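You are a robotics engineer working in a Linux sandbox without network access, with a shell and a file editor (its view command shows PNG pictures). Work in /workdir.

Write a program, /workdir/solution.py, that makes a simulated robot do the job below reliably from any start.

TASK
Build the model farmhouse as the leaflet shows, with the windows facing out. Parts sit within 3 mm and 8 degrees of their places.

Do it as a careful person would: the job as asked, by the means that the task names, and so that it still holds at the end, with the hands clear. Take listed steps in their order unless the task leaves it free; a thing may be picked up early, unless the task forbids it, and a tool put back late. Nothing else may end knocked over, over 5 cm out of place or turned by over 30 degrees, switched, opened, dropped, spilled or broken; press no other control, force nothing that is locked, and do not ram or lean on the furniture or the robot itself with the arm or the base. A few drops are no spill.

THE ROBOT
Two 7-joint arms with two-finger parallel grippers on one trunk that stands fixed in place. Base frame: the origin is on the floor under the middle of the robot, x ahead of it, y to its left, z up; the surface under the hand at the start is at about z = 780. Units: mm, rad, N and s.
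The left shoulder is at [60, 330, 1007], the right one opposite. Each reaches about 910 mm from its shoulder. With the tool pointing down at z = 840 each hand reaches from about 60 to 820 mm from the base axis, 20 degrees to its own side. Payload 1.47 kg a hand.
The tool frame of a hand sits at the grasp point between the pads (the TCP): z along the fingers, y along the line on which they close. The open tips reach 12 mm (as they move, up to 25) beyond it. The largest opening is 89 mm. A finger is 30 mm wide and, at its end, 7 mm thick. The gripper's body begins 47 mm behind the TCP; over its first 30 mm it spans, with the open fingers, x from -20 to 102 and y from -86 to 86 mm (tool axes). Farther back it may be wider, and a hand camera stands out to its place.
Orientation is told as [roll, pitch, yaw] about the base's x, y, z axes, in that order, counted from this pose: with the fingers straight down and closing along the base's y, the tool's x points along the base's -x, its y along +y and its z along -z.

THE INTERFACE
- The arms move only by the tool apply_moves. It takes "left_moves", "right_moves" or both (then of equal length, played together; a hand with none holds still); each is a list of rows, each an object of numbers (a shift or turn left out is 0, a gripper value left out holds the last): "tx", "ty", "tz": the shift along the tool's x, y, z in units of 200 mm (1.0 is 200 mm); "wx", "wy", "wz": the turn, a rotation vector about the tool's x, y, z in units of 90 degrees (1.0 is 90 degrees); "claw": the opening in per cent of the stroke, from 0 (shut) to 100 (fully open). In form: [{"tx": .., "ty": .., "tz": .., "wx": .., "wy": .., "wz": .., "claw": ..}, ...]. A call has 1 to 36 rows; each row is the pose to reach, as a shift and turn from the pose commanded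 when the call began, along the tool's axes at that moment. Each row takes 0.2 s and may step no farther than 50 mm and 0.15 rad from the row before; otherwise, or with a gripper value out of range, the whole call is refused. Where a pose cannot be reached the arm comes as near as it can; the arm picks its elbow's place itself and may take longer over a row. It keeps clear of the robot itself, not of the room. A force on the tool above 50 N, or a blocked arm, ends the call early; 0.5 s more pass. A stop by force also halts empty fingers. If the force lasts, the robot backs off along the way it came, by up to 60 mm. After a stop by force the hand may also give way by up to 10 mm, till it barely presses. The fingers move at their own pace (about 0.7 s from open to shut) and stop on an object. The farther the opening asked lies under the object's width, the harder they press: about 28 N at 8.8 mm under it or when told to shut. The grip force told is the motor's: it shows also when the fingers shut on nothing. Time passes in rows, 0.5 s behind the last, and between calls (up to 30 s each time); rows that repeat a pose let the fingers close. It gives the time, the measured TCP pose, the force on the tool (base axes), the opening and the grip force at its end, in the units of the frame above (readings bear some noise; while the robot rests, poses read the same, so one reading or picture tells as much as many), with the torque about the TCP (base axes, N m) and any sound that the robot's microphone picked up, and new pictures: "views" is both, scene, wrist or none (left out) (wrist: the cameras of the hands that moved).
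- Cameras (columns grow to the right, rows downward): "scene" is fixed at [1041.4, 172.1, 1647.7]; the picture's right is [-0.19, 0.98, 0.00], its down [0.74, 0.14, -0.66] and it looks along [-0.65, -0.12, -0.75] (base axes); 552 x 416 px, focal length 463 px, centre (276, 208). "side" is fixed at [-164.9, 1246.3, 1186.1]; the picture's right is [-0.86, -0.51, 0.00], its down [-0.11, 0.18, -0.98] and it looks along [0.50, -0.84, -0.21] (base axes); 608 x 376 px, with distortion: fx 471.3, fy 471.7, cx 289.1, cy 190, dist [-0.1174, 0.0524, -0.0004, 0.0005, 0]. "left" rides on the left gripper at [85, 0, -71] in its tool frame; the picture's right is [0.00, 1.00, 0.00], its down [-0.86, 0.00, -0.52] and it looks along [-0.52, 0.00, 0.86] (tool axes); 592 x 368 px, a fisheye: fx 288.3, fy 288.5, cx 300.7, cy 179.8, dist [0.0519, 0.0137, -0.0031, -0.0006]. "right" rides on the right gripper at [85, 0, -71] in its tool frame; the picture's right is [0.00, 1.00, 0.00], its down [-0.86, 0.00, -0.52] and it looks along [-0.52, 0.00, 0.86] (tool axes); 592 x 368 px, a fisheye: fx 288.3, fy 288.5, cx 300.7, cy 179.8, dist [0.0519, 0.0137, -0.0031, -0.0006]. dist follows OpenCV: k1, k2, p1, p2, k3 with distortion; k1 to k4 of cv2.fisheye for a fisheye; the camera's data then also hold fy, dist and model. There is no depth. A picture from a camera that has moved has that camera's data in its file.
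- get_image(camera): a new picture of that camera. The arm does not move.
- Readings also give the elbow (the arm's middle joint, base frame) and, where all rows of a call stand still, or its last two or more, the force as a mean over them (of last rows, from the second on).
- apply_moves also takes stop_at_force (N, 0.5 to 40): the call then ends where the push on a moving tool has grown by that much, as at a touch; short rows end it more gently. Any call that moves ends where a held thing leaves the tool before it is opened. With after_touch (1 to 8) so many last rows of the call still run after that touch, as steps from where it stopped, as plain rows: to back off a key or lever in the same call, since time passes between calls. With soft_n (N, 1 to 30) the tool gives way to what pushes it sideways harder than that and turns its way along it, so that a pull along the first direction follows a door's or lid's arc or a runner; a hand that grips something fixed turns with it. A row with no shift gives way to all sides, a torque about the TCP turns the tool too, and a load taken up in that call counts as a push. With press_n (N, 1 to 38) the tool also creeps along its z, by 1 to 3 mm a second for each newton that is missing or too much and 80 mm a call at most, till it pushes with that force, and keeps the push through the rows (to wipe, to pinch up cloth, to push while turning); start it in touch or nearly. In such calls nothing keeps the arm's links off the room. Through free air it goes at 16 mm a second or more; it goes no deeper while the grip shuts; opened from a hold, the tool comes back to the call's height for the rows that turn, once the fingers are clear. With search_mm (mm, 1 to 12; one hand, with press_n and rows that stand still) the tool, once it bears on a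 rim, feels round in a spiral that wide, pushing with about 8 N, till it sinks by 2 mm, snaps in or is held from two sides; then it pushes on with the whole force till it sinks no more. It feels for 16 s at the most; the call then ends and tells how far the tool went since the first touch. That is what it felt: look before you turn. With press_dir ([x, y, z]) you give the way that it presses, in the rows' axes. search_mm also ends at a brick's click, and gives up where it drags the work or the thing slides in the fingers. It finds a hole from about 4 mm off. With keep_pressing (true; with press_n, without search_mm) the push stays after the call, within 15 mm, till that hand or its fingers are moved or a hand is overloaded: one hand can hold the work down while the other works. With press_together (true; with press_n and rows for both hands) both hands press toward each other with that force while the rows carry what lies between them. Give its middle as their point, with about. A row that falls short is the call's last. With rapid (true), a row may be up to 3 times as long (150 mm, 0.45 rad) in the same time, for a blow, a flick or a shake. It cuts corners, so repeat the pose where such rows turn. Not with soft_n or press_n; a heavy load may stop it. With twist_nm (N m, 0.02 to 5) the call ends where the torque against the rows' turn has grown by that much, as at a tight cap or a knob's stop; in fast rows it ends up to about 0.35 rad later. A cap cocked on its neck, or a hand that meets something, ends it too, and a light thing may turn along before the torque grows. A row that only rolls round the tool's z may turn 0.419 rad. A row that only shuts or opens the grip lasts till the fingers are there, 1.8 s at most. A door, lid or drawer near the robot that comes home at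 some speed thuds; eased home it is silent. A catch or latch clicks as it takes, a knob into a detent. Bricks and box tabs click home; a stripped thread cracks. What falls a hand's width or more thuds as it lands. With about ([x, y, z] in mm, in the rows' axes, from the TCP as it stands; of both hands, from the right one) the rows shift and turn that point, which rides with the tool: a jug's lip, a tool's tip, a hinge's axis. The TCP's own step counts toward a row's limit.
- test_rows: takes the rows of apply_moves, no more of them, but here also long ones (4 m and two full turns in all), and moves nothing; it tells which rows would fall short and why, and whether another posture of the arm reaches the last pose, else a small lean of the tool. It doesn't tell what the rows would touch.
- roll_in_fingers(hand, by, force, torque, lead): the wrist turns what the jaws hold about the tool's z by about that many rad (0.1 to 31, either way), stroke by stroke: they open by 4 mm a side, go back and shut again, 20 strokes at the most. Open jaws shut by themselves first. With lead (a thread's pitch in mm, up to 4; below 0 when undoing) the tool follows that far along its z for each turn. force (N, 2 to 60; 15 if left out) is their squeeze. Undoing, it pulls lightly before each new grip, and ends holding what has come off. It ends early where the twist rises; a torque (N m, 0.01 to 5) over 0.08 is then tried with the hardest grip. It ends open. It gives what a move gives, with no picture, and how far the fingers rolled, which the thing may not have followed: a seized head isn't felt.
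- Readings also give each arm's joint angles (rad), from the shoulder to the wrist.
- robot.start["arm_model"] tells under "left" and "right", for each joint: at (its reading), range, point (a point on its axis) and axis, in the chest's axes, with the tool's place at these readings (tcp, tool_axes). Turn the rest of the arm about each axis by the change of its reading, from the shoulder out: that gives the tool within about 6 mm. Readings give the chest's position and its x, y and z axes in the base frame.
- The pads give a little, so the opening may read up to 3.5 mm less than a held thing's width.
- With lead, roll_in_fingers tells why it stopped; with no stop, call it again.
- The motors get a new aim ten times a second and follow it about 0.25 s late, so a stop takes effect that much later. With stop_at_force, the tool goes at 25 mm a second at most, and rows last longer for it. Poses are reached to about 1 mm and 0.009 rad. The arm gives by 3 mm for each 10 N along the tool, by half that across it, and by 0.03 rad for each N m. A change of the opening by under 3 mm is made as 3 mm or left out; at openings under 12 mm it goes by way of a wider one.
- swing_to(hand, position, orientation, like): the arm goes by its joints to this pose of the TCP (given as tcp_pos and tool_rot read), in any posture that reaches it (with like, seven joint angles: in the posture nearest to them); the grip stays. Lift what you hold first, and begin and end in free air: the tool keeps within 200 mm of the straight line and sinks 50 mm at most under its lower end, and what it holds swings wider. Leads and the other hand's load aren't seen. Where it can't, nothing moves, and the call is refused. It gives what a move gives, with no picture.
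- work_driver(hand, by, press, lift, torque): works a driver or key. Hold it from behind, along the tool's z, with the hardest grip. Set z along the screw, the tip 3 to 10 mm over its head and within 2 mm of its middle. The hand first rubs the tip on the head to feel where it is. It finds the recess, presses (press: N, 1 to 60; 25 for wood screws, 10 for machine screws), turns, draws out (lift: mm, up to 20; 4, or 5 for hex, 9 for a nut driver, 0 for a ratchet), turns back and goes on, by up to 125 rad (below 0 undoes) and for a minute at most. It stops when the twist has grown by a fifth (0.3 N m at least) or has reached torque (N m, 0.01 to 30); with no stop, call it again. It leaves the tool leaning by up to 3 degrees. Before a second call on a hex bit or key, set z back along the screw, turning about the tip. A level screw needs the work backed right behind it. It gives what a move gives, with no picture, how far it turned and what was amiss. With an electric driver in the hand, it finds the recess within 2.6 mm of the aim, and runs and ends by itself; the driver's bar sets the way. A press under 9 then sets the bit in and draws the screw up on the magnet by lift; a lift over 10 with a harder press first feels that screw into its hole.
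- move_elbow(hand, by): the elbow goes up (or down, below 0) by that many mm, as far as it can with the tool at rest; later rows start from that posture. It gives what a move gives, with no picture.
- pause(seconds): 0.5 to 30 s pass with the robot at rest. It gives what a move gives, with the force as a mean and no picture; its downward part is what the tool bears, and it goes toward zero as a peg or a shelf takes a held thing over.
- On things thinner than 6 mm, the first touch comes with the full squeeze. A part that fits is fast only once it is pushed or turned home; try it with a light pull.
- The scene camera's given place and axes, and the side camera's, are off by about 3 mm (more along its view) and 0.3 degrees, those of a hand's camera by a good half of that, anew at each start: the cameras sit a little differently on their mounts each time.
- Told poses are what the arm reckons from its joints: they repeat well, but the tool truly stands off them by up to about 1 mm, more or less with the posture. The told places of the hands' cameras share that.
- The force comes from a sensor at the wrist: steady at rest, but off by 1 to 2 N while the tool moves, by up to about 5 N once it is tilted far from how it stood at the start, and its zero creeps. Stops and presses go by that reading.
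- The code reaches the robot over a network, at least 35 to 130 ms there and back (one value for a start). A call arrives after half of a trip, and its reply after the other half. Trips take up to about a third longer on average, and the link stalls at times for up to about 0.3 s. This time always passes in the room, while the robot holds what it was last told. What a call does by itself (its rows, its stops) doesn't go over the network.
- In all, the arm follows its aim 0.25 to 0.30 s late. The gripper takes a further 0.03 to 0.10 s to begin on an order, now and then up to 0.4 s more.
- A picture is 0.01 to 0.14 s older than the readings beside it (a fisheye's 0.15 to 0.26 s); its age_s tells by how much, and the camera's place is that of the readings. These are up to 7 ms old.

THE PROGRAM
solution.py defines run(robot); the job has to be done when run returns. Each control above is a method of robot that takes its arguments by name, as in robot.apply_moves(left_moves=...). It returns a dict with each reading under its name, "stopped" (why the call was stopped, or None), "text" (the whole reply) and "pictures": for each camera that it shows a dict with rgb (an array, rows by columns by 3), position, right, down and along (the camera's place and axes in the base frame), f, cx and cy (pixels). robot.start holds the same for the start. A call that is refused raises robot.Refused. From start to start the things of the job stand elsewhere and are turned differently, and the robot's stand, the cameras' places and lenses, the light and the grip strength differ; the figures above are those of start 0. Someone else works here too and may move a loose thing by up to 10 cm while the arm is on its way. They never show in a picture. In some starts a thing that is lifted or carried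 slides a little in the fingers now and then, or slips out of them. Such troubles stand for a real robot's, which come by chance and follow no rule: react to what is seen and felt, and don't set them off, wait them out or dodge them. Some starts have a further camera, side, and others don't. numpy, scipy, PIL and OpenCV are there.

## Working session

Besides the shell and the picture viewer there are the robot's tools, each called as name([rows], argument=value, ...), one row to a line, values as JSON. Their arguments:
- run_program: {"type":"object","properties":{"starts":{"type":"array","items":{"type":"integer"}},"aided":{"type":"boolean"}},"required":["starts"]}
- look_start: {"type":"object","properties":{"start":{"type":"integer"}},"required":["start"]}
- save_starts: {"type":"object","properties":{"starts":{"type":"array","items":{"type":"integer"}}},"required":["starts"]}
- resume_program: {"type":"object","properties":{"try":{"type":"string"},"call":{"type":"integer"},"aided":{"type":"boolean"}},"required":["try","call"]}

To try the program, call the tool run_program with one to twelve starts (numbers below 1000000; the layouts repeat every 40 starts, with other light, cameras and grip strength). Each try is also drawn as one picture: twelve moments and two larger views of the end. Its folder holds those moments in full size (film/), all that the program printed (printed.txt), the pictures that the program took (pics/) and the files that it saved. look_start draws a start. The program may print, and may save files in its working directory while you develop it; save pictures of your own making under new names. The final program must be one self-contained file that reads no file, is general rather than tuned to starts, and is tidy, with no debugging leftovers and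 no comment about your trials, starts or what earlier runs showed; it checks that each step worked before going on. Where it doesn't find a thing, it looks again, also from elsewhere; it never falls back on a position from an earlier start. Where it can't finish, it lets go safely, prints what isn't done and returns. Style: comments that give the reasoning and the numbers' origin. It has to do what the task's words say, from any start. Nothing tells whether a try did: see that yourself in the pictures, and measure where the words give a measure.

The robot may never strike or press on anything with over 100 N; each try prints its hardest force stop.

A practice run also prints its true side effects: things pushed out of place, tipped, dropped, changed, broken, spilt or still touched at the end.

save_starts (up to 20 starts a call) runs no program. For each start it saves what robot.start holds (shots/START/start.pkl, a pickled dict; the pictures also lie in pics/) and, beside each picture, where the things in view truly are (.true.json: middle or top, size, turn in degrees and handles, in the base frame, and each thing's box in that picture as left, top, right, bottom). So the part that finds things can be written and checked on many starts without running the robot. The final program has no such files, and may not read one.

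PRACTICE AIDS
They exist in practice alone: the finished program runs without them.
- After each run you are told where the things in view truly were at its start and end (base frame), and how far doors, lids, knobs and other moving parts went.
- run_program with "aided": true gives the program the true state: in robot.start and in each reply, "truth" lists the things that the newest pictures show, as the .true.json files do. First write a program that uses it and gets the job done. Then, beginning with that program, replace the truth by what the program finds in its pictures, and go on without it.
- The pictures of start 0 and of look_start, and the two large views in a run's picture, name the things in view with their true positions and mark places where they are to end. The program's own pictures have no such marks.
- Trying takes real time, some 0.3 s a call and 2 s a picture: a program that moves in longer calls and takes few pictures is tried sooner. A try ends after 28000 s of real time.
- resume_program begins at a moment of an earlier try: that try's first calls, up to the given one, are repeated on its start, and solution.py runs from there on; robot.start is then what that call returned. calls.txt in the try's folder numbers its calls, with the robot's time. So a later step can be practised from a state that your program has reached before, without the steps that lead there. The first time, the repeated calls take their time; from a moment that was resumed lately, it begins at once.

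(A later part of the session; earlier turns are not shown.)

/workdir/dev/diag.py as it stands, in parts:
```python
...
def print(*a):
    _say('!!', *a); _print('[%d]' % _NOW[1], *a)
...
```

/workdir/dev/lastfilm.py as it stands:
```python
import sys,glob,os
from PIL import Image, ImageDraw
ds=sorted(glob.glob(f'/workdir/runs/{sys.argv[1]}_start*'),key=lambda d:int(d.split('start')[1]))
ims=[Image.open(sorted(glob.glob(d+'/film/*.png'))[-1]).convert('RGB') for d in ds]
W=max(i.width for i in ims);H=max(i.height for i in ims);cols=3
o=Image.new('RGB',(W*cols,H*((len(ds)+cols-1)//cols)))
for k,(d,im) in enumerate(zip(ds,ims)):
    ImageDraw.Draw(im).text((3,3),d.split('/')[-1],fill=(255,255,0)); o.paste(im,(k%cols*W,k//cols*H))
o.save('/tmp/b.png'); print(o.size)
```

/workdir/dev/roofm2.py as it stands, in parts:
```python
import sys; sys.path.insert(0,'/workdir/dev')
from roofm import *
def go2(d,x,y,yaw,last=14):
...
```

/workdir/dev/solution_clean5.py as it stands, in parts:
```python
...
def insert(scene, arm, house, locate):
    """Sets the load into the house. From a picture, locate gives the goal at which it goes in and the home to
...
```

run_program(starts=[7001,7002,7003,7007,7008,7010,7013,7016])

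```text
start 7001: the program ran to its end; ended at 1088 s after 541 calls; force stops 0; side effects: none; picture: runs/047_start7001/film.png
truly, at the start (base frame, mm): farmhouse base middle [447.0, -143.0, 817.0], turned -90.0 degrees; model balcony middle [435.0, -332.0, 800.0], turned 111.0 degrees; model water trough middle [295.0, -74.0, 798.0], turned 148.0 degrees; long beam middle [358.0, 292.0, 798.0], turned 0.0 degrees; long beam middle [358.0, 251.0, 798.0], turned 0.0 degrees; short beam middle [358.0, 128.0, 798.0], turned 0.0 degrees; short beam middle [358.0, 87.0, 798.0], turned 0.0 degrees; window beam middle [467.0, 242.0, 798.0], turned -90.0 degrees; window beam middle [451.0, 93.0, 798.0], turned -98.0 degrees; short beam middle [358.0, 46.0, 798.0], turned 0.0 degrees; short beam middle [358.0, 5.0, 798.0], turned 0.0 degrees; long beam middle [572.0, 293.0, 787.0], turned -84.0 degrees; long beam middle [358.0, 169.0, 798.0], turned 0.0 degrees; short beam middle [558.0, 172.0, 798.0], turned 173.0 degrees; short beam middle [518.0, 29.0, 798.0], turned -72.0 degrees; model gable middle [311.0, -518.0, 809.0], turned -90.0 degrees
truly, at the end (base frame, mm): farmhouse base middle [447.0, -142.0, 817.0], turned -90.0 degrees; model balcony middle [403.0, -142.0, 848.0], turned -90.0 degrees; model water trough middle [409.0, -222.0, 805.0], turned 90.0 degrees; long beam middle [426.0, -142.0, 881.0], turned -90.0 degrees; long beam middle [426.0, -142.0, 846.0], turned -90.0 degrees; short beam middle [461.0, -188.0, 890.0], turned 0.0 degrees; short beam middle [461.0, -96.0, 855.0], turned 0.0 degrees; window beam middle [498.0, -142.0, 864.0], turned 90.0 degrees; window beam middle [425.0, -142.0, 864.0], turned -90.0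 degrees; short beam middle [462.0, -188.0, 855.0], turned 0.0 degrees; short beam middle [462.0, -188.0, 873.0], turned 0.0 degrees; long beam middle [498.0, -142.0, 881.0], turned -90.0 degrees; long beam middle [498.0, -142.0, 846.0], turned -90.0 degrees; short beam middle [461.0, -96.0, 890.0], turned 180.0 degrees; short beam middle [462.0, -96.0, 873.0], turned 0.0 degrees; model gable middle [498.0, -143.0, 911.0], turned -90.0 degrees

start 7002: the program ran to its end; ended at 1145 s after 548 calls; force stops 0; side effects: none; picture: runs/047_start7002/film.png
truly, at the start (base frame, mm): farmhouse base middle [451.0, -100.0, 817.0], turned -90.0 degrees; model balcony middle [287.0, -271.0, 800.0], turned 87.0 degrees; model water trough middle [309.0, -189.0, 798.0], turned -150.0 degrees; long beam middle [362.0, 335.0, 798.0], turned 0.0 degrees; long beam middle [362.0, 294.0, 798.0], turned 0.0 degrees; short beam middle [362.0, 171.0, 798.0], turned 0.0 degrees; short beam middle [362.0, 130.0, 798.0], turned 0.0 degrees; window beam middle [471.0, 285.0, 798.0], turned -90.0 degrees; window beam middle [471.0, 103.0, 798.0], turned 91.0 degrees; short beam middle [362.0, 89.0, 798.0], turned 0.0 degrees; short beam middle [362.0, 48.0, 798.0], turned 0.0 degrees; long beam middle [362.0, 253.0, 798.0], turned 0.0 degrees; long beam middle [362.0, 212.0, 798.0], turned 0.0 degrees; short beam middle [552.0, 268.0, 798.0], turned -70.0 degrees; short beam middle [520.0, 120.0, 798.0], turned -90.0 degrees; model gable middle [315.0, -475.0, 809.0], turned -90.0 degrees
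truly, at the end (base frame, mm): farmhouse base middle [451.0, -100.0, 817.0], turned -90.0 degrees; model balcony middle [407.0, -100.0, 848.0], turned -90.0 degrees; model water trough middle [413.0, -180.0, 805.0], turned -90.0 degrees; long beam middle [501.0, -100.0, 881.0], turned 90.0 degrees; long beam middle [429.0, -99.0, 881.0], turned -90.0 degrees; short beam middle [466.0, -53.0, 890.0], turned 0.0 degrees; short beam middle [466.0, -146.0, 890.0], turned 0.0 degrees; window beam middle [428.0, -100.0, 864.0], turned -90.0 degrees; window beam middle [502.0, -100.0, 864.0], turned 90.0 degrees; short beam middle [465.0, -54.0, 855.0], turned 0.0 degrees; short beam middle [465.0, -146.0, 855.0], turned 0.0 degrees; long beam middle [501.0, -100.0, 846.0], turned -90.0 degrees; long beam middle [429.0, -100.0, 846.0], turned 90.0 degrees; short beam middle [465.0, -54.0, 873.0], turned 180.0 degrees; short beam middle [465.0, -146.0, 873.0], turned 180.0 degrees; model gable middle [430.0, -99.0, 911.0], turned -90.0 degrees

start 7003: the program ran to its end; ended at 1395 s after 688 calls; force stops 0; side effects: none; picture: runs/047_start7003/film.png
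truly, at the start (base frame, mm): farmhouse base middle [701.0, -100.0, 817.0], turned -90.0 degrees; model balcony middle [568.0, -219.0, 800.0], turned -156.0 degrees; model water trough middle [788.0, -331.0, 798.0], turned -178.0 degrees; long beam middle [612.0, 335.0, 798.0], turned 0.0 degrees; long beam middle [612.0, 294.0, 798.0], turned 0.0 degrees; short beam middle [612.0, 171.0, 798.0], turned 0.0 degrees; short beam middle [588.0, -54.0, 798.0], turned -109.0 degrees; window beam middle [721.0, 285.0, 798.0], turned -90.0 degrees; window beam middle [721.0, 120.0, 798.0], turned -90.0 degrees; short beam middle [616.0, 58.0, 798.0], turned 47.0 degrees; short beam middle [540.0, -5.0, 798.0], turned -89.0 degrees; long beam middle [612.0, 253.0, 798.0], turned 0.0 degrees; long beam middle [612.0, 212.0, 798.0], turned 0.0 degrees; short beam middle [783.0, 336.0, 798.0], turned -80.0 degrees; short beam middle [770.0, 120.0, 798.0], turned -90.0 degrees; model gable middle [565.0, -475.0, 809.0], turned -90.0 degrees
truly, at the end (base frame, mm): farmhouse base middle [701.0, -100.0, 817.0], turned -90.0 degrees; model balcony middle [657.0, -101.0, 848.0], turned -89.0 degrees; model water trough middle [663.0, -181.0, 805.0], turned -90.0 degrees; long beam middle [752.0, -100.0, 881.0], turned -90.0 degrees; long beam middle [679.0, -100.0, 846.0], turned 90.0 degrees; short beam middle [715.0, -54.0, 873.0], turned 0.0 degrees; short beam middle [716.0, -146.0, 873.0], turned -180.0 degrees; window beam middle [752.0, -99.0, 864.0], turned 90.0 degrees; window beam middle [679.0, -100.0, 864.0], turned -89.0 degrees; short beam middle [716.0, -146.0, 855.0], turned 0.0 degrees; short beam middle [715.0, -54.0, 855.0], turned -180.0 degrees;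 long beam middle [751.0, -100.0, 846.0], turned 90.0 degrees; long beam middle [680.0, -100.0, 881.0], turned -90.0 degrees; short beam middle [715.0, -146.0, 890.0], turned 180.0 degrees; short beam middle [716.0, -54.0, 890.0], turned -180.0 degrees; model gable middle [679.0, -99.0, 911.0], turned -90.0 degrees
the fingers missed the window beam
the house is no longer where it was

start 7007: the program ran to its end; ended at 1075 s after 528 calls; force stops 0; side effects: none; picture: runs/047_start7007/film.png
truly, at the start (base frame, mm): farmhouse base middle [501.0, -50.0, 817.0], turned -90.0 degrees; model balcony middle [382.0, -263.0, 800.0], turned -89.0 degrees; model water trough middle [413.0, -186.0, 798.0], turned -125.0 degrees; long beam middle [412.0, 385.0, 798.0], turned 0.0 degrees; long beam middle [412.0, 344.0, 798.0], turned 0.0 degrees; short beam middle [602.0, 317.0, 798.0], turned -58.0 degrees; short beam middle [412.0, 180.0, 798.0], turned 0.0 degrees; window beam middle [505.0, 416.0, 797.0], turned 90.0 degrees; window beam middle [498.0, 80.0, 798.0], turned 8.0 degrees; short beam middle [412.0, 139.0, 798.0], turned 0.0 degrees; short beam middle [372.0, -11.0, 798.0], turned 111.0 degrees; long beam middle [412.0, 303.0, 798.0], turned 0.0 degrees; long beam middle [412.0, 262.0, 798.0], turned 0.0 degrees; short beam middle [535.0, 369.0, 798.0], turned -89.0 degrees; short beam middle [570.0, 170.0, 798.0], turned -90.0 degrees; model gable middle [365.0, -425.0, 809.0], turned -90.0 degrees
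truly, at the end (base frame, mm): farmhouse base middle [501.0, -50.0, 817.0], turned -90.0 degrees; model balcony middle [457.0, -50.0, 848.0], turned -91.0 degrees; model water trough middle [463.0, -130.0, 805.0], turned -90.0 degrees; long beam middle [479.0, -49.0, 881.0], turned -90.0 degrees; long beam middle [551.0, -50.0, 881.0], turned 90.0 degrees; short beam middle [515.0, -4.0, 873.0], turned 0.0 degrees; short beam middle [516.0, -4.0, 855.0], turned 0.0 degrees; window beam middle [552.0, -51.0, 864.0], turned 90.0 degrees; window beam middle [479.0, -50.0, 864.0], turned -90.0 degrees; short beam middle [515.0, -96.0, 855.0], turned 0.0 degrees; short beam middle [515.0, -3.0, 890.0], turned -180.0 degrees; long beam middle [551.0, -50.0, 846.0], turned 90.0 degrees; long beam middle [479.0, -50.0, 846.0], turned -90.0 degrees; short beam middle [516.0, -96.0, 873.0], turned 180.0 degrees; short beam middle [516.0, -96.0, 890.0], turned 180.0 degrees; model gable middle [552.0, -49.0, 911.0], turned -90.0 degrees
the trough is no longer where it was

start 7008: the program ran to its end; ended at 953 s after 488 calls; force stops 0; side effects: none; picture: runs/047_start7008/film.png
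truly, at the start (base frame, mm): farmhouse base middle [513.0, -195.0, 817.0], turned 85.0 degrees; model balcony middle [403.0, -406.0, 800.0], turned -77.0 degrees; model water trough middle [355.0, -253.0, 798.0], turned -15.0 degrees; long beam middle [412.0, 285.0, 798.0], turned 0.0 degrees; long beam middle [412.0, 244.0, 798.0], turned 0.0 degrees; short beam middle [412.0, 121.0, 798.0], turned 0.0 degrees; short beam middle [412.0, 80.0, 798.0], turned 0.0 degrees; window beam middle [521.0, 235.0, 798.0], turned -90.0 degrees; window beam middle [521.0, 70.0, 798.0], turned -90.0 degrees; short beam middle [412.0, 39.0, 798.0], turned 0.0 degrees; short beam middle [380.0, -23.0, 798.0], turned 31.0 degrees; long beam middle [412.0, 203.0, 798.0], turned 0.0 degrees; long beam middle [412.0, 162.0, 798.0], turned 0.0 degrees; short beam middle [606.0, 164.0, 798.0], turned 3.0 degrees; short beam middle [552.0, 45.0, 798.0], turned 92.0 degrees; model gable middle [365.0, -525.0, 809.0], turned -90.0 degrees
truly, at the end (base frame, mm): farmhouse base middle [513.0, -195.0, 817.0], turned 85.0 degrees; model balcony middle [557.0, -199.0, 848.0], turned 84.0 degrees; model water trough middle [558.0, -119.0, 805.0], turned 84.0 degrees; long beam middle [463.0, -191.0, 881.0], turned -95.0 degrees; long beam middle [535.0, -197.0, 881.0], turned -95.0 degrees; short beam middle [495.0, -239.0, 873.0], turned -5.0 degrees; short beam middle [502.0, -148.0, 873.0], turned -5.0 degrees; window beam middle [462.0, -190.0, 864.0], turned -95.0 degrees; window beam middle [535.0, -196.0, 864.0], turned 85.0 degrees; short beam middle [495.0, -239.0, 855.0], turned -5.0 degrees; short beam middle [503.0, -147.0, 855.0], turned -5.0 degrees; long beam middle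 [535.0, -196.0, 846.0], turned -95.0 degrees; long beam middle [463.0, -190.0, 846.0], turned -95.0 degrees; short beam middle [495.0, -240.0, 890.0], turned -5.0 degrees; short beam middle [503.0, -148.0, 890.0], turned -5.0 degrees; model gable middle [463.0, -191.0, 911.0], turned -95.0 degrees

start 7010: the program ran to its end; ended at 993 s after 480 calls; force stops 0; side effects: none; picture: runs/047_start7010/film.png
truly, at the start (base frame, mm): farmhouse base middle [401.0, 50.0, 817.0], turned -90.0 degrees; model balcony middle [253.0, -61.0, 800.0], turned 52.0 degrees; model water trough middle [244.0, -185.0, 798.0], turned 41.0 degrees; long beam middle [312.0, 485.0, 798.0], turned 0.0 degrees; long beam middle [312.0, 444.0, 798.0], turned 0.0 degrees; short beam middle [312.0, 321.0, 798.0], turned 0.0 degrees; short beam middle [312.0, 280.0, 798.0], turned 0.0 degrees; window beam middle [434.0, 512.0, 798.0], turned 94.0 degrees; window beam middle [499.0, 299.0, 798.0], turned -25.0 degrees; short beam middle [312.0, 239.0, 798.0], turned 0.0 degrees; short beam middle [312.0, 198.0, 798.0], turned 0.0 degrees; long beam middle [312.0, 403.0, 798.0], turned 0.0 degrees; long beam middle [312.0, 362.0, 798.0], turned 0.0 degrees; short beam middle [514.0, 483.0, 798.0], turned -6.0 degrees; short beam middle [228.0, 229.0, 789.0], turned -90.0 degrees; model gable middle [270.0, -399.0, 809.0], turned 80.0 degrees
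truly, at the end (base frame, mm): farmhouse base middle [401.0, 50.0, 817.0], turned -90.0 degrees; model balcony middle [357.0, 50.0, 848.0], turned -90.0 degrees; model water trough middle [363.0, -30.0, 805.0], turned 90.0 degrees; long beam middle [379.0, 50.0, 881.0], turned -90.0 degrees; long beam middle [379.0, 50.0, 846.0], turned -90.0 degrees; short beam middle [415.0, 96.0, 873.0], turned 0.0 degrees; short beam middle [416.0, 4.0, 873.0], turned 0.0 degrees; window beam middle [452.0, 50.0, 864.0], turned 90.0 degrees; window beam middle [379.0, 50.0, 864.0], turned -90.0 degrees; short beam middle [415.0, 96.0, 855.0], turned 0.0 degrees; short beam middle [415.0, 4.0, 855.0], turned 0.0 degrees; long beam middle [451.0, 50.0, 846.0], turned -90.0 degrees; long beam middle [451.0, 50.0, 881.0], turned -90.0 degrees; short beam middle [415.0, 96.0, 890.0], turned 0.0 degrees; short beam middle [415.0, 4.0, 890.0], turned -180.0 degrees; model gable middle [452.0, 50.0, 911.0], turned 90.0 degrees

start 7013: the program ran to its end; ended at 1044 s after 522 calls; force stops 0; side effects: none; picture: runs/047_start7013/film.png
truly, at the start (base frame, mm): farmhouse base middle [551.0, -150.0, 817.0], turned -90.0 degrees; model balcony middle [425.0, -335.0, 800.0], turned -90.0 degrees; model water trough middle [490.0, -312.0, 798.0], turned 57.0 degrees; long beam middle [447.0, 291.0, 798.0], turned -166.0 degrees; long beam middle [642.0, 263.0, 798.0], turned -124.0 degrees; short beam middle [462.0, 121.0, 798.0], turned 0.0 degrees; short beam middle [462.0, 80.0, 798.0], turned 0.0 degrees; window beam middle [571.0, 235.0, 798.0], turned -90.0 degrees; window beam middle [571.0, 70.0, 798.0], turned -90.0 degrees; short beam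 middle [443.0, 12.0, 798.0], turned 179.0 degrees; short beam middle [426.0, -177.0, 798.0], turned 123.0 degrees; long beam middle [465.0, 243.0, 798.0], turned -3.0 degrees; long beam middle [462.0, 162.0, 798.0], turned 0.0 degrees; short beam middle [647.0, 151.0, 798.0], turned 174.0 degrees; short beam middle [620.0, 70.0, 798.0], turned -90.0 degrees; model gable middle [415.0, -525.0, 809.0], turned -90.0 degrees
truly, at the end (base frame, mm): farmhouse base middle [551.0, -150.0, 817.0], turned -90.0 degrees; model balcony middle [507.0, -150.0, 848.0], turned -90.0 degrees; model water trough middle [513.0, -230.0, 805.0], turned 90.0 degrees; long beam middle [601.0, -150.0, 881.0], turned 90.0 degrees; long beam middle [529.0, -151.0, 881.0], turned 90.0 degrees; short beam middle [565.0, -104.0, 855.0], turned 0.0 degrees; short beam middle [565.0, -196.0, 855.0], turned 0.0 degrees; window beam middle [602.0, -150.0, 864.0], turned 90.0 degrees; window beam middle [529.0, -150.0, 864.0], turned -90.0 degrees; short beam middle [565.0, -104.0, 873.0], turned -180.0 degrees; short beam middle [565.0, -196.0, 873.0], turned 0.0 degrees; long beam middle [601.0, -150.0, 846.0], turned -90.0 degrees; long beam middle [529.0, -150.0, 846.0], turned -90.0 degrees; short beam middle [565.0, -104.0, 890.0], turned -180.0 degrees; short beam middle [565.0, -196.0, 890.0], turned 180.0 degrees; model gable middle [601.0, -150.0, 911.0], turned -90.0 degrees
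the window beam is no longer where it was
the left arm was stopped (stopped in row 4 (left hand): the held thing left the tool; the commanded pose is now the measured one)

start 7016: the program ran to its end; ended at 1173 s after 544 calls; force stops 0; side effects: none; picture: runs/047_start7016/film.png
truly, at the start (base frame, mm): farmhouse base middle [501.0, 50.0, 817.0], turned -90.0 degrees; model balcony middle [441.0, -185.0, 800.0], turned -25.0 degrees; model water trough middle [488.0, -107.0, 798.0], turned -98.0 degrees; long beam middle [412.0, 485.0, 798.0], turned 0.0 degrees; long beam middle [412.0, 444.0, 798.0], turned 0.0 degrees; short beam middle [439.0, 303.0, 798.0], turned -10.0 degrees; short beam middle [575.0, 390.0, 798.0], turned -16.0 degrees; window beam middle [497.0, 485.0, 798.0], turned -91.0 degrees; window beam middle [521.0, 270.0, 798.0], turned -90.0 degrees; short beam middle [375.0, 214.0, 798.0], turned -24.0 degrees; short beam middle [378.0, 80.0, 798.0], turned 120.0 degrees; long beam middle [412.0, 403.0, 798.0], turned 0.0 degrees; long beam middle [412.0, 362.0, 798.0], turned 0.0 degrees; short beam middle [584.0, 505.0, 798.0], turned 61.0 degrees; short beam middle [570.0, 270.0, 798.0], turned -90.0 degrees; model gable middle [365.0, -325.0, 809.0], turned -90.0 degrees
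truly, at the end (base frame, mm): farmhouse base middle [501.0, 50.0, 817.0], turned -90.0 degrees; model balcony middle [456.0, 50.0, 848.0], turned -90.0 degrees; model water trough middle [462.0, -29.0, 805.0], turned -90.0 degrees; long beam middle [479.0, 51.0, 846.0], turned -90.0 degrees; long beam middle [551.0, 50.0, 846.0], turned -90.0 degrees; short beam middle [515.0, 96.0, 855.0], turned 0.0 degrees; short beam middle [515.0, 97.0, 890.0], turned 0.0 degrees; window beam middle [552.0, 51.0, 864.0], turned 90.0 degrees; window beam middle [478.0, 51.0, 864.0], turned -90.0 degrees; short beam middle [515.0, 4.0, 890.0], turned 0.0 degrees; short beam middle [515.0, 97.0, 873.0], turned -180.0 degrees; long beam middle [479.0, 51.0, 881.0], turned -90.0 degrees; long beam middle [551.0, 51.0, 881.0], turned -90.0 degrees; short beam middle [515.0, 4.0, 855.0], turned 0.0 degrees; short beam middle [515.0, 5.0, 873.0], turned -180.0 degrees; model gable middle [552.0, 51.0, 911.0], turned -90.0 degrees
the left arm was stopped on its way (stopped in row 5 (left hand): the held thing left the tool; the commanded pose is now the measured one)
```

```bash
cd /workdir && cmp solution.py dev/solution_clean5.py && echo same && python dev/lastfilm.py 047 && cat > /tmp/m.py <<'EOF'
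import sys; sys.path.insert(0,'/workdir/dev')
from roofm2 import *
for a in [(7001,447,-142,-90),(7002,451,-100,-90),(7003,701,-100,-90),(7007,501,-50,-90),(7008,513,-195,85),(7010,401,50,-90),(7013,551,-150,-90),(7016,501,50,-90)]:
    try: go2('runs/047_start%d'%a[0],*a[1:])
    except Exception as e: print(a[0],'ERR',repr(e))
EOF
timeout 560 python /tmp/m.py; ls runs/047_start7001 runs/047_start7001/film
```

```text
same
(1920, 1200)
7001 ERR ValueError('too many values to unpack (expected 2)')
7002 ERR ValueError('too many values to unpack (expected 2)')
7003 ERR ValueError('too many values to unpack (expected 2)')
7007 ERR ValueError('too many values to unpack (expected 2)')
7008 ERR ValueError('too many values to unpack (expected 2)')
7010 ERR ValueError('too many values to unpack (expected 2)')
7013 ERR ValueError('too many values to unpack (expected 2)')
7016 ERR ValueError('too many values to unpack (expected 2)')
runs/047_start7001:
calls.txt
film
film.png
pics
printed.txt
solution.py

runs/047_start7001/film:
00_0s.png
01_46s.png
02_101s.png
03_155s.png
04_196s.png
05_278s.png
06_347s.png
07_476s.png
08_591s.png
09_810s.png
10_955s.png
11_1088s.png
```

```bash
cd /workdir && cat dev/roofm.py; grep -n "def calibrate" -A3 solution.py; grep -n "def learn_casts" -A14 solution.py; grep -n "def mkview" -A12 dev/tboard2.py
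```

```text
import sys,glob,json,os
sys.path.insert(0,'/workdir')
import importlib.util
spec=importlib.util.spec_from_file_location('S','/tmp/solution_clean1.py'); S=importlib.util.module_from_spec(spec); spec.loader.exec_module(S)
globals().update({k:v for k,v in vars(S).items() if not k.startswith('__')})
from PIL import Image
def pic(f):
    c=json.load(open(f[:-3]+'json')); c['rgb']=np.array(Image.open(f).convert('RGB')); return c
def load(d,last):
    mount={n:calibrate(pic(f'{d}/pics/000_{n}.png'),88.7) for n in ('left','right')}
    fs=[f for f in sorted(glob.glob(d+'/pics/*.png'),key=lambda f:int(os.path.basename(f).split('_')[0])) if 'left' in f or 'right' in f][-last:]
    out=[]
    for f in fs:
        c=pic(f); T=np.eye(4); T[:3,:3]=Rotation.from_matrix(np.array([c['right'],c['down'],c['along']]).T).as_matrix(); T[:3,3]=c['position']
        n='left' if 'left' in f else 'right'
        v=View(c,T@mount[n],[(hand_in_view(g),T@inv(CAMERA)) for g in (20,40)]); v.name=os.path.basename(f); out.append(v)
    return out
def main(d,x,y,yaw,last=13):
    H=shift(x,y,789)@turn(Z,yaw)@shift(0,14.2,0)
    views=load(d,last)
    place={BASE:UPRIGHT}; logs=[]
    for k,T in STEPS:
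        if k in (ROOF,TURRET,CHIMNEY,SPIRE): place[k]=T
        else: logs+=posed(T,k.shape.pieces)
    walls=Shape(logs,3.0)
    print(d)
    rows=[]
    for v in views:
        if np.linalg.norm((v.eye-H[:3,3])[:2])>230: continue
        B=fit([(BASE.shape,UPRIGHT)],H,[v],[(ROOF.shape,H@place[ROOF]),(walls,H)],np.array([3,3,1,.1,.1,1]),(5,4,3,2,2))
        nb=len(visible_edges(BASE.shape,B,v,[(ROOF.shape,H@place[ROOF]),(walls,H)])[0])
        R=fit([(ROOF.shape,UPRIGHT)],B@place[ROOF],[v],[],np.array([3,3,1,1,1,2]),(7,5,3,2,2))
        nr=len(visible_edges(ROOF.shape,R,v,[])[0])
        e=inv(B@place[ROOF])@R; b=inv(H)@B
        print(f'  {v.name:14s} eye {np.round(apply(inv(H),v.eye))} base {np.round(b[:3,3],1)} n{nb} roof-base {np.round(e[:3,3],1)} {np.round(np.degrees(rotvec(e)),1)} n{nr}')
        if nb>40 and nr>100: rows.append([*e[:3,3],*np.degrees(rotvec(e))])
    print('  median',np.round(np.median(rows,0),1),len(rows))
if __name__=='__main__':
    main(sys.argv[1],*map(float,sys.argv[2:5]))
551:def calibrate(picture, gap):
552-    """The camera's true place on its mount, from where its picture shows the fingers' outline."""
553-    view, both, links = View(picture, CAMERA), Shape(fingers(gap), 1.5), Solid(linkage(gap))
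554-    # The mount is off by about 1 mm across the view, 2.2 mm along it, and 0.1 degrees.
761:def learn_casts(arms, views, board):
762-    """All paints are judged against the mat's tone as each camera shows it. The less green half may be parts."""
763-    points = apply(board, MAT.face)
764-    for arm in arms:
765-        tones = np.vstack([np.zeros((0, 3)), *(view.tones_at(points[view.sees(points) & (unit(view.eye - points)[:, 2] > 0.5)])
766-                                               for view in views if view.cast is arm.cast)])
767-        if len(tones) > 50:
768-            arm.cast += np.median(tones[tones[:, 1] <= np.median(tones[:, 1])], axis=0)
769-
770-
771-def surface(shape, T):
772-    return apply(T, np.vstack([shape.edge, shape.face[::2]]))
773-
774-
775-def clearances(solid, T, points, limit=30):
7:def mkview(f,m,gap=89):
8-    p=pic(f); T=tool_pose(p)
9-    return View(p,T@CAMERA@nudge(UPRIGHT,m),[(hand_in_view(gap),T)])
10-if __name__=='__main__':
11-    out={}
12-    for s in sorted({k[0] for k in cal},key=lambda s:(int(s)%40,int(s))):
13-        vs=[mkview(*cal[s,n][:2]) for n in ('left','right')]
14-        B=find_board(vs)
15-        out[s]=(B,None if B is None else [mat_tone(v,B) for v in vs])
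16-    pickle.dump(out,open('/tmp/board.pkl','wb'))
17-    for L in range(40):
18-        rows=[(s,B) for s,(B,c) in out.items() if int(s)%40==L]
19-        P=np.array([[*B[:2,3],heading(B[:3,0])] for s,B in rows if B is not None])
```

View /tmp/b.png

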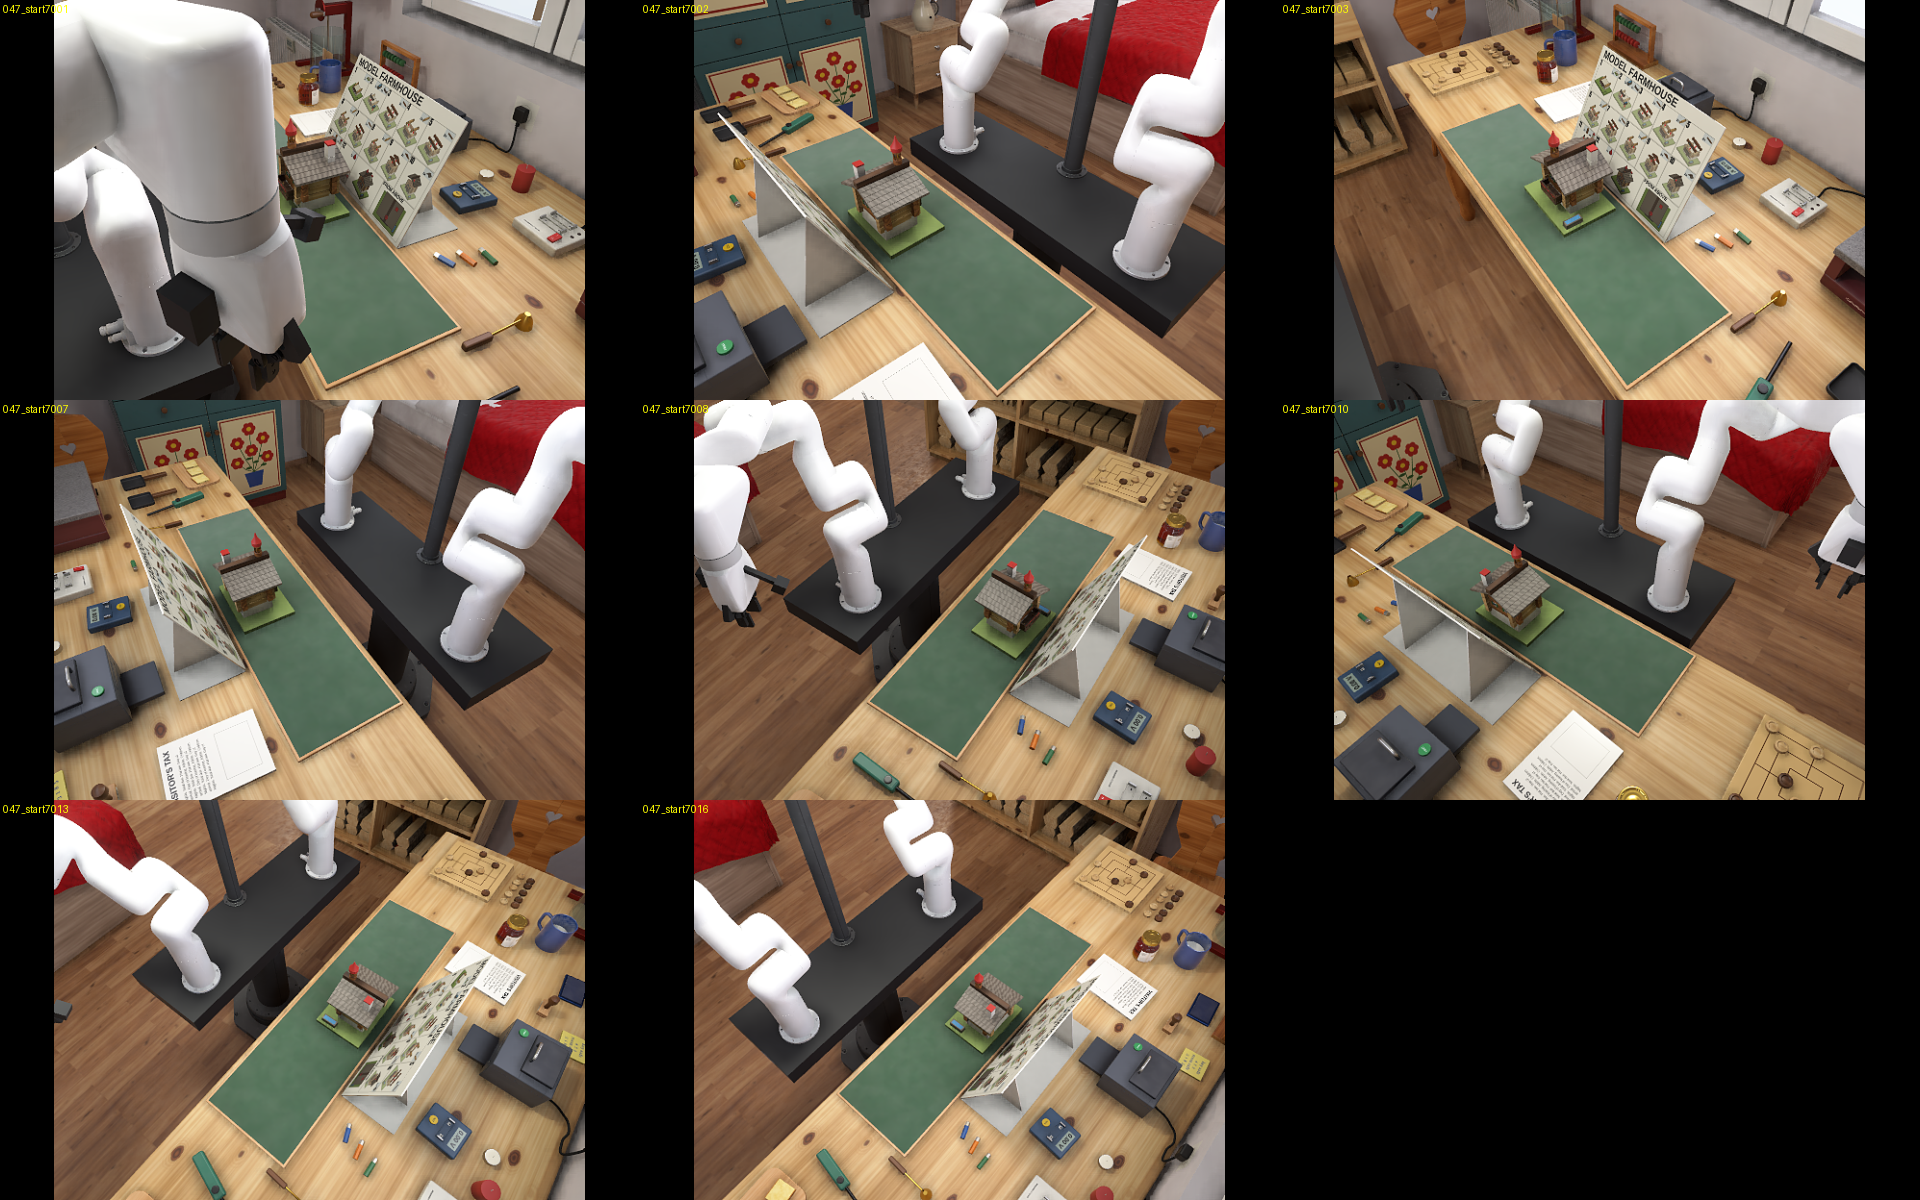

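```bash
cd /workdir && sed -i "s#/tmp/solution_clean1.py#/workdir/dev/solution_clean5.py#" dev/roofm.py && sed -i 's/print(a\[0\],.ERR.,repr(e))/import traceback; traceback.print_exc(); break/' /tmp/m.py && timeout 560 python /tmp/m.py; ls runs/047_start7001/pics | sort -n | tail -5
```

```text
047_start7001 roof [ 0.1  1.  -0.1  0. ] n11 |1.0|  turret rel 0.7 tot 0.5 ang 1 n5  chimney rel 0.2 tot 1.2 ang 1 n4  spire rel 0.4 tot 1.2 ang 2 n1
047_start7002 roof [-0.1  0.8  0.2 -0.3] n11 |0.8|  turret rel 0.4 tot 0.8 ang 0 n9  chimney rel 0.1 tot 0.7 ang 1 n6  spire rel 0.3 tot 0.8 ang 2 n1
047_start7003 roof [-0.4 -1.2 -0.7 -0.2] n9 |1.4|  turret rel 0.7 tot 2.1 ang 0 n6  chimney rel 0.8 tot 2.1 ang 2 n5  spire rel 0.6 tot 1.0 ang 1 n1
047_start7007 roof [-1.  -0.9 -0.3  0.3] n7 |1.4|  turret rel 1.0 tot 1.8 ang 1 n9  chimney rel 0.1 tot 1.5 ang 0 n6  spire rel 0.9 tot 0.7 ang 2 n1
047_start7008 roof [-0.5  0.6 -0.1  0.3] n11 |0.8|  turret rel 1.1 tot 1.5 ang 1 n6  chimney rel 0.2 tot 0.9 ang 0 n8  spire rel 0.7 tot 0.5 ang 0 n1
047_start7010 roof [ 0.1 -0.7 -0.5  0.2] n10 |0.8|  turret rel 0.8 tot 1.3 ang 0 n11  chimney rel 0.4 tot 0.9 ang 1 n7  spire rel 0.5 tot 0.5 ang 0 n1
047_start7013 roof [ 0.3 -0.4 -0.5 -0. ] n8 |0.7|  turret rel 0.8 tot 1.0 ang 0 n10  chimney rel 0.2 tot 0.8 ang 0 n7  spire rel 0.3 tot 0.4 ang 2 n1
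047_start7016 roof [-0.6 -1.6 -0.1  0.2] n8 |1.7|  turret rel 0.8 tot 2.2 ang 1 n8  chimney rel 0.5 tot 1.4 ang 1 n8  spire rel 2.3 tot 3.7 ang 0 n1
580_right.png
581_right.json
581_right.png
590_right.json
590_right.png
```

```bash
cd /workdir && cat dev/ring_tail.py; echo ------; cat dev/ringm.py; echo -----; tail -12 runs/047_start7016/calls.txt | cut -c1-200; ls runs | grep -v "_start" | head; ls runs | grep -E "^04[34]"
```

```text
CANDS = [(501,-50,-90),(510,3,80),(401,-50,-90),(401,-100,-90),(401,-150,-90),(542,-47,-90),(451,50,-90),(501,0,-90),(551,0,-90),(480,-143,171.5)]


def run(robot):
    cv2.setNumThreads(1)
    pics = {n: robot.get_image(camera=n)['pictures'][n] for n in ('left', 'right')}
    robot.start['pictures'] = pics
    b = Builder(robot)
    for arm in b.arms:
        arm.follow(line(arm.pose, shift(z=1150 - arm.pose[2, 3]) @ arm.pose))
    views = []
    for arm in b.arms:
        T = arm.pose.copy(); T[:3, 3] = [400, 250 * arm.side, 1150]
        arm.follow(line(arm.pose, T), gap=80, look=True)
    b.begin()
    place, pieces = {BASE: UPRIGHT}, list(BASE.shape.pieces)
    for k, T in STEPS:
        place[k] = T
        pieces += posed(place[k], k.shape.pieces)
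    kind = Kind('house', pieces, spins(1), spacing=3.0)
    fits = [refine(kind, shift(x, y, 789) @ turn(Z, a) @ shift(0, 14.2, 0), [arm.view for arm in b.arms], []) for x, y, a in CANDS]
    print([round(s, 2) for s, _ in fits])
    H = max(fits, key=first)[1]
    print(H)
    b.scene.parts.append(Part(kind, H))
    targets = apply(H, np.vstack([BASE.shape.edge[::40], grid([-20, 20], [-40, 30], [150, 190, 225]).reshape(-1, 3)]))
    eyes = [apply(H, apply(turn(Z, a), [r, 0, z])) for a in range(0, 360, 30) for r, z in ((190, 330), (220, 250))]
    for eye in sorted(eyes, key=lambda e: (e[1] > 0, e[0])):
        try:
            for arm in sorted(b.arms, key=lambda arm: -arm.side * eye[1]):
                b.scene.make_ready(arm)
                if b.scene.look(arm, eye, targets):
                    break
        except Trouble as t:
            print(t)
------
import sys; sys.path.insert(0,'/workdir/dev')
from roofm import *
def ring(d,orig,x,y,yaw,verbose=True):
    mount={n:calibrate(pic(f'{orig}/pics/000_{n}.png'),88.7) for n in ('left','right')}
    H=shift(x,y,789)@turn(Z,yaw)@shift(0,14.2,0)
    views=[]
    for f in sorted(glob.glob(d+'/pics/*.png')):
        n='left' if 'left' in f else 'right' if 'right' in f else None
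        if not n: continue
        c=pic(f); T=np.eye(4); T[:3,:3]=Rotation.from_matrix(np.array([c['right'],c['down'],c['along']]).T).as_matrix(); T[:3,3]=c['position']
        v=View(c,T@mount[n],[(hand_in_view(g),T@inv(CAMERA)) for g in (40,80)]); v.name=os.path.basename(f)
        if 150<np.linalg.norm((v.eye-H[:3,3])[:2])<235 and v.eye[2]<1130: views.append(v)
    place={BASE:UPRIGHT}; logs=[]
    for k,T in STEPS:
        if k in (ROOF,TURRET,CHIMNEY,SPIRE): place[k]=T
        else: logs+=posed(T,k.shape.pieces)
    walls=Shape(logs,3.0)
    tw=lambda e:[*e[:3,3],*np.degrees(rotvec(e))]
    # bundle: per-view camera shift from the base's edges, then each part across all views
    good=[]
    for v in views:
        oth=[(ROOF.shape,H@place[ROOF]),(walls,H)]
        B=fit([(BASE.shape,UPRIGHT)],H,[v],oth,np.array([3,3,2,.15,.15,.7]),(5,4,3,2,2))
        nb=len(visible_edges(BASE.shape,B,v,oth)[0])
        if nb>150:
            C=H@inv(B); v.pose=C@v.pose; v.blockers=[(s,C@T) for s,T in v.blockers]; good.append(v)
            if verbose: print('  ',v.name,np.round(apply(inv(H),v.eye)),nb,np.round(tw(inv(H)@B),1))
    print(d,len(good),'views')
    cur={k:H@place[k] for k in (ROOF,TURRET,CHIMNEY,SPIRE)}
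    for k in cur:
        oth=[(q.shape,T) for q,T in cur.items() if q is not k]
        cur[k]=T=fit([(k.shape,UPRIGHT)],cur[k],good,oth,np.array([4,4,3,3,3,4]),(7,5,3,2,2,2))
        m=shift(*k.shape.middle)
        e=inv(H@place[k]@m)@T@m
        print(f'   {k.name:8s}',np.round(tw(e),1),f'|{np.linalg.norm(e[:3,3]):.1f}|')
    return good,cur,H
if __name__=='__main__':
    ring(sys.argv[1],sys.argv[2],*map(float,sys.argv[3:6]))
-----
533 1153.7 s apply_moves
534 1155.4 s apply_moves
535 1159.1 s apply_moves
536 1160.0 s apply_moves
537 1160.9 s apply_moves
538 1162.1 s apply_moves
539 1163.6 s apply_moves
540 1164.7 s apply_moves
541 1164.8 s test_rows
542 1168.1 s apply_moves
543 1168.7 s test_rows
544 1172.9 s apply_moves
```

```bash
cd /workdir && sed -i 's/^CANDS = .*/CANDS = [(447,-142,-90),(451,-100,-90),(701,-100,-90),(501,-50,-90),(513,-195,85),(401,50,-90),(551,-150,-90),(501,50,-90)]/' dev/ring_tail.py && cat dev/solution_clean5.py dev/ring_tail.py > solution.py && python -m py_compile solution.py && echo ready
```

```text
ready
```

resume_program(try="047_start7016", call=544)

```text
start 7016: the program ran to its end; ended at 1271 s after 55 calls; force stops 0; side effects: none; picture: runs/048_start7016/film.png
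truly, at the start (base frame, mm): farmhouse base middle [501.0, 50.0, 817.0], turned -90.0 degrees; model balcony middle [441.0, -185.0, 800.0], turned -25.0 degrees; model water trough middle [488.0, -107.0, 798.0], turned -98.0 degrees; long beam middle [412.0, 485.0, 798.0], turned 0.0 degrees; long beam middle [412.0, 444.0, 798.0], turned 0.0 degrees; short beam middle [439.0, 303.0, 798.0], turned -10.0 degrees; short beam middle [575.0, 390.0, 798.0], turned -16.0 degrees; window beam middle [497.0, 485.0, 798.0], turned -91.0 degrees; window beam middle [521.0, 270.0, 798.0], turned -90.0 degrees; short beam middle [375.0, 214.0, 798.0], turned -24.0 degrees; short beam middle [378.0, 80.0, 798.0], turned 120.0 degrees; long beam middle [412.0, 403.0, 798.0], turned 0.0 degrees; long beam middle [412.0, 362.0, 798.0], turned 0.0 degrees; short beam middle [584.0, 505.0, 798.0], turned 61.0 degrees; short beam middle [570.0, 270.0, 798.0], turned -90.0 degrees; model gable middle [365.0, -325.0, 809.0], turned -90.0 degrees
truly, at the end (base frame, mm): farmhouse base middle [501.0, 50.0, 817.0], turned -90.0 degrees; model balcony middle [456.0, 50.0, 848.0], turned -90.0 degrees; model water trough middle [462.0, -29.0, 805.0], turned -90.0 degrees; long beam middle [479.0, 51.0, 846.0], turned -90.0 degrees; long beam middle [551.0, 50.0, 846.0], turned -90.0 degrees; short beam middle [515.0, 96.0, 855.0], turned 0.0 degrees; short beam middle [515.0, 97.0, 890.0], turned 0.0 degrees; window beam middle [552.0, 51.0, 864.0], turned 90.0 degrees; window beam middle [478.0, 51.0, 864.0], turned -90.0 degrees; short beam middle [515.0, 4.0, 890.0], turned 0.0 degrees; short beam middle [515.0, 97.0, 873.0], turned -180.0 degrees; long beam middle [479.0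, 51.0, 881.0], turned -90.0 degrees; long beam middle [551.0, 51.0, 881.0], turned -90.0 degrees; short beam middle [515.0, 4.0, 855.0], turned 0.0 degrees; short beam middle [515.0, 5.0, 873.0], turned -180.0 degrees; model gable middle [552.0, 51.0, 911.0], turned -90.0 degrees
[np.float64(0.02), np.float64(0.01), np.float64(0.11), np.float64(0.06), np.float64(0.03), np.float64(0.05), np.float64(0.05), np.float64(0.51)]
[[-3.58913774e-03  9.99993133e-01 -9.23591505e-04  5.14957993e+02]
 [-9.99849283e-01 -3.57292993e-03  1.69895449e-02  4.92915835e+01]
 [ 1.69861283e-02  9.84430121e-04  9.99855241e-01  7.87844404e+02]
 [ 0.00000000e+00  0.00000000e+00  0.00000000e+00  1.00000000e+00]]
```

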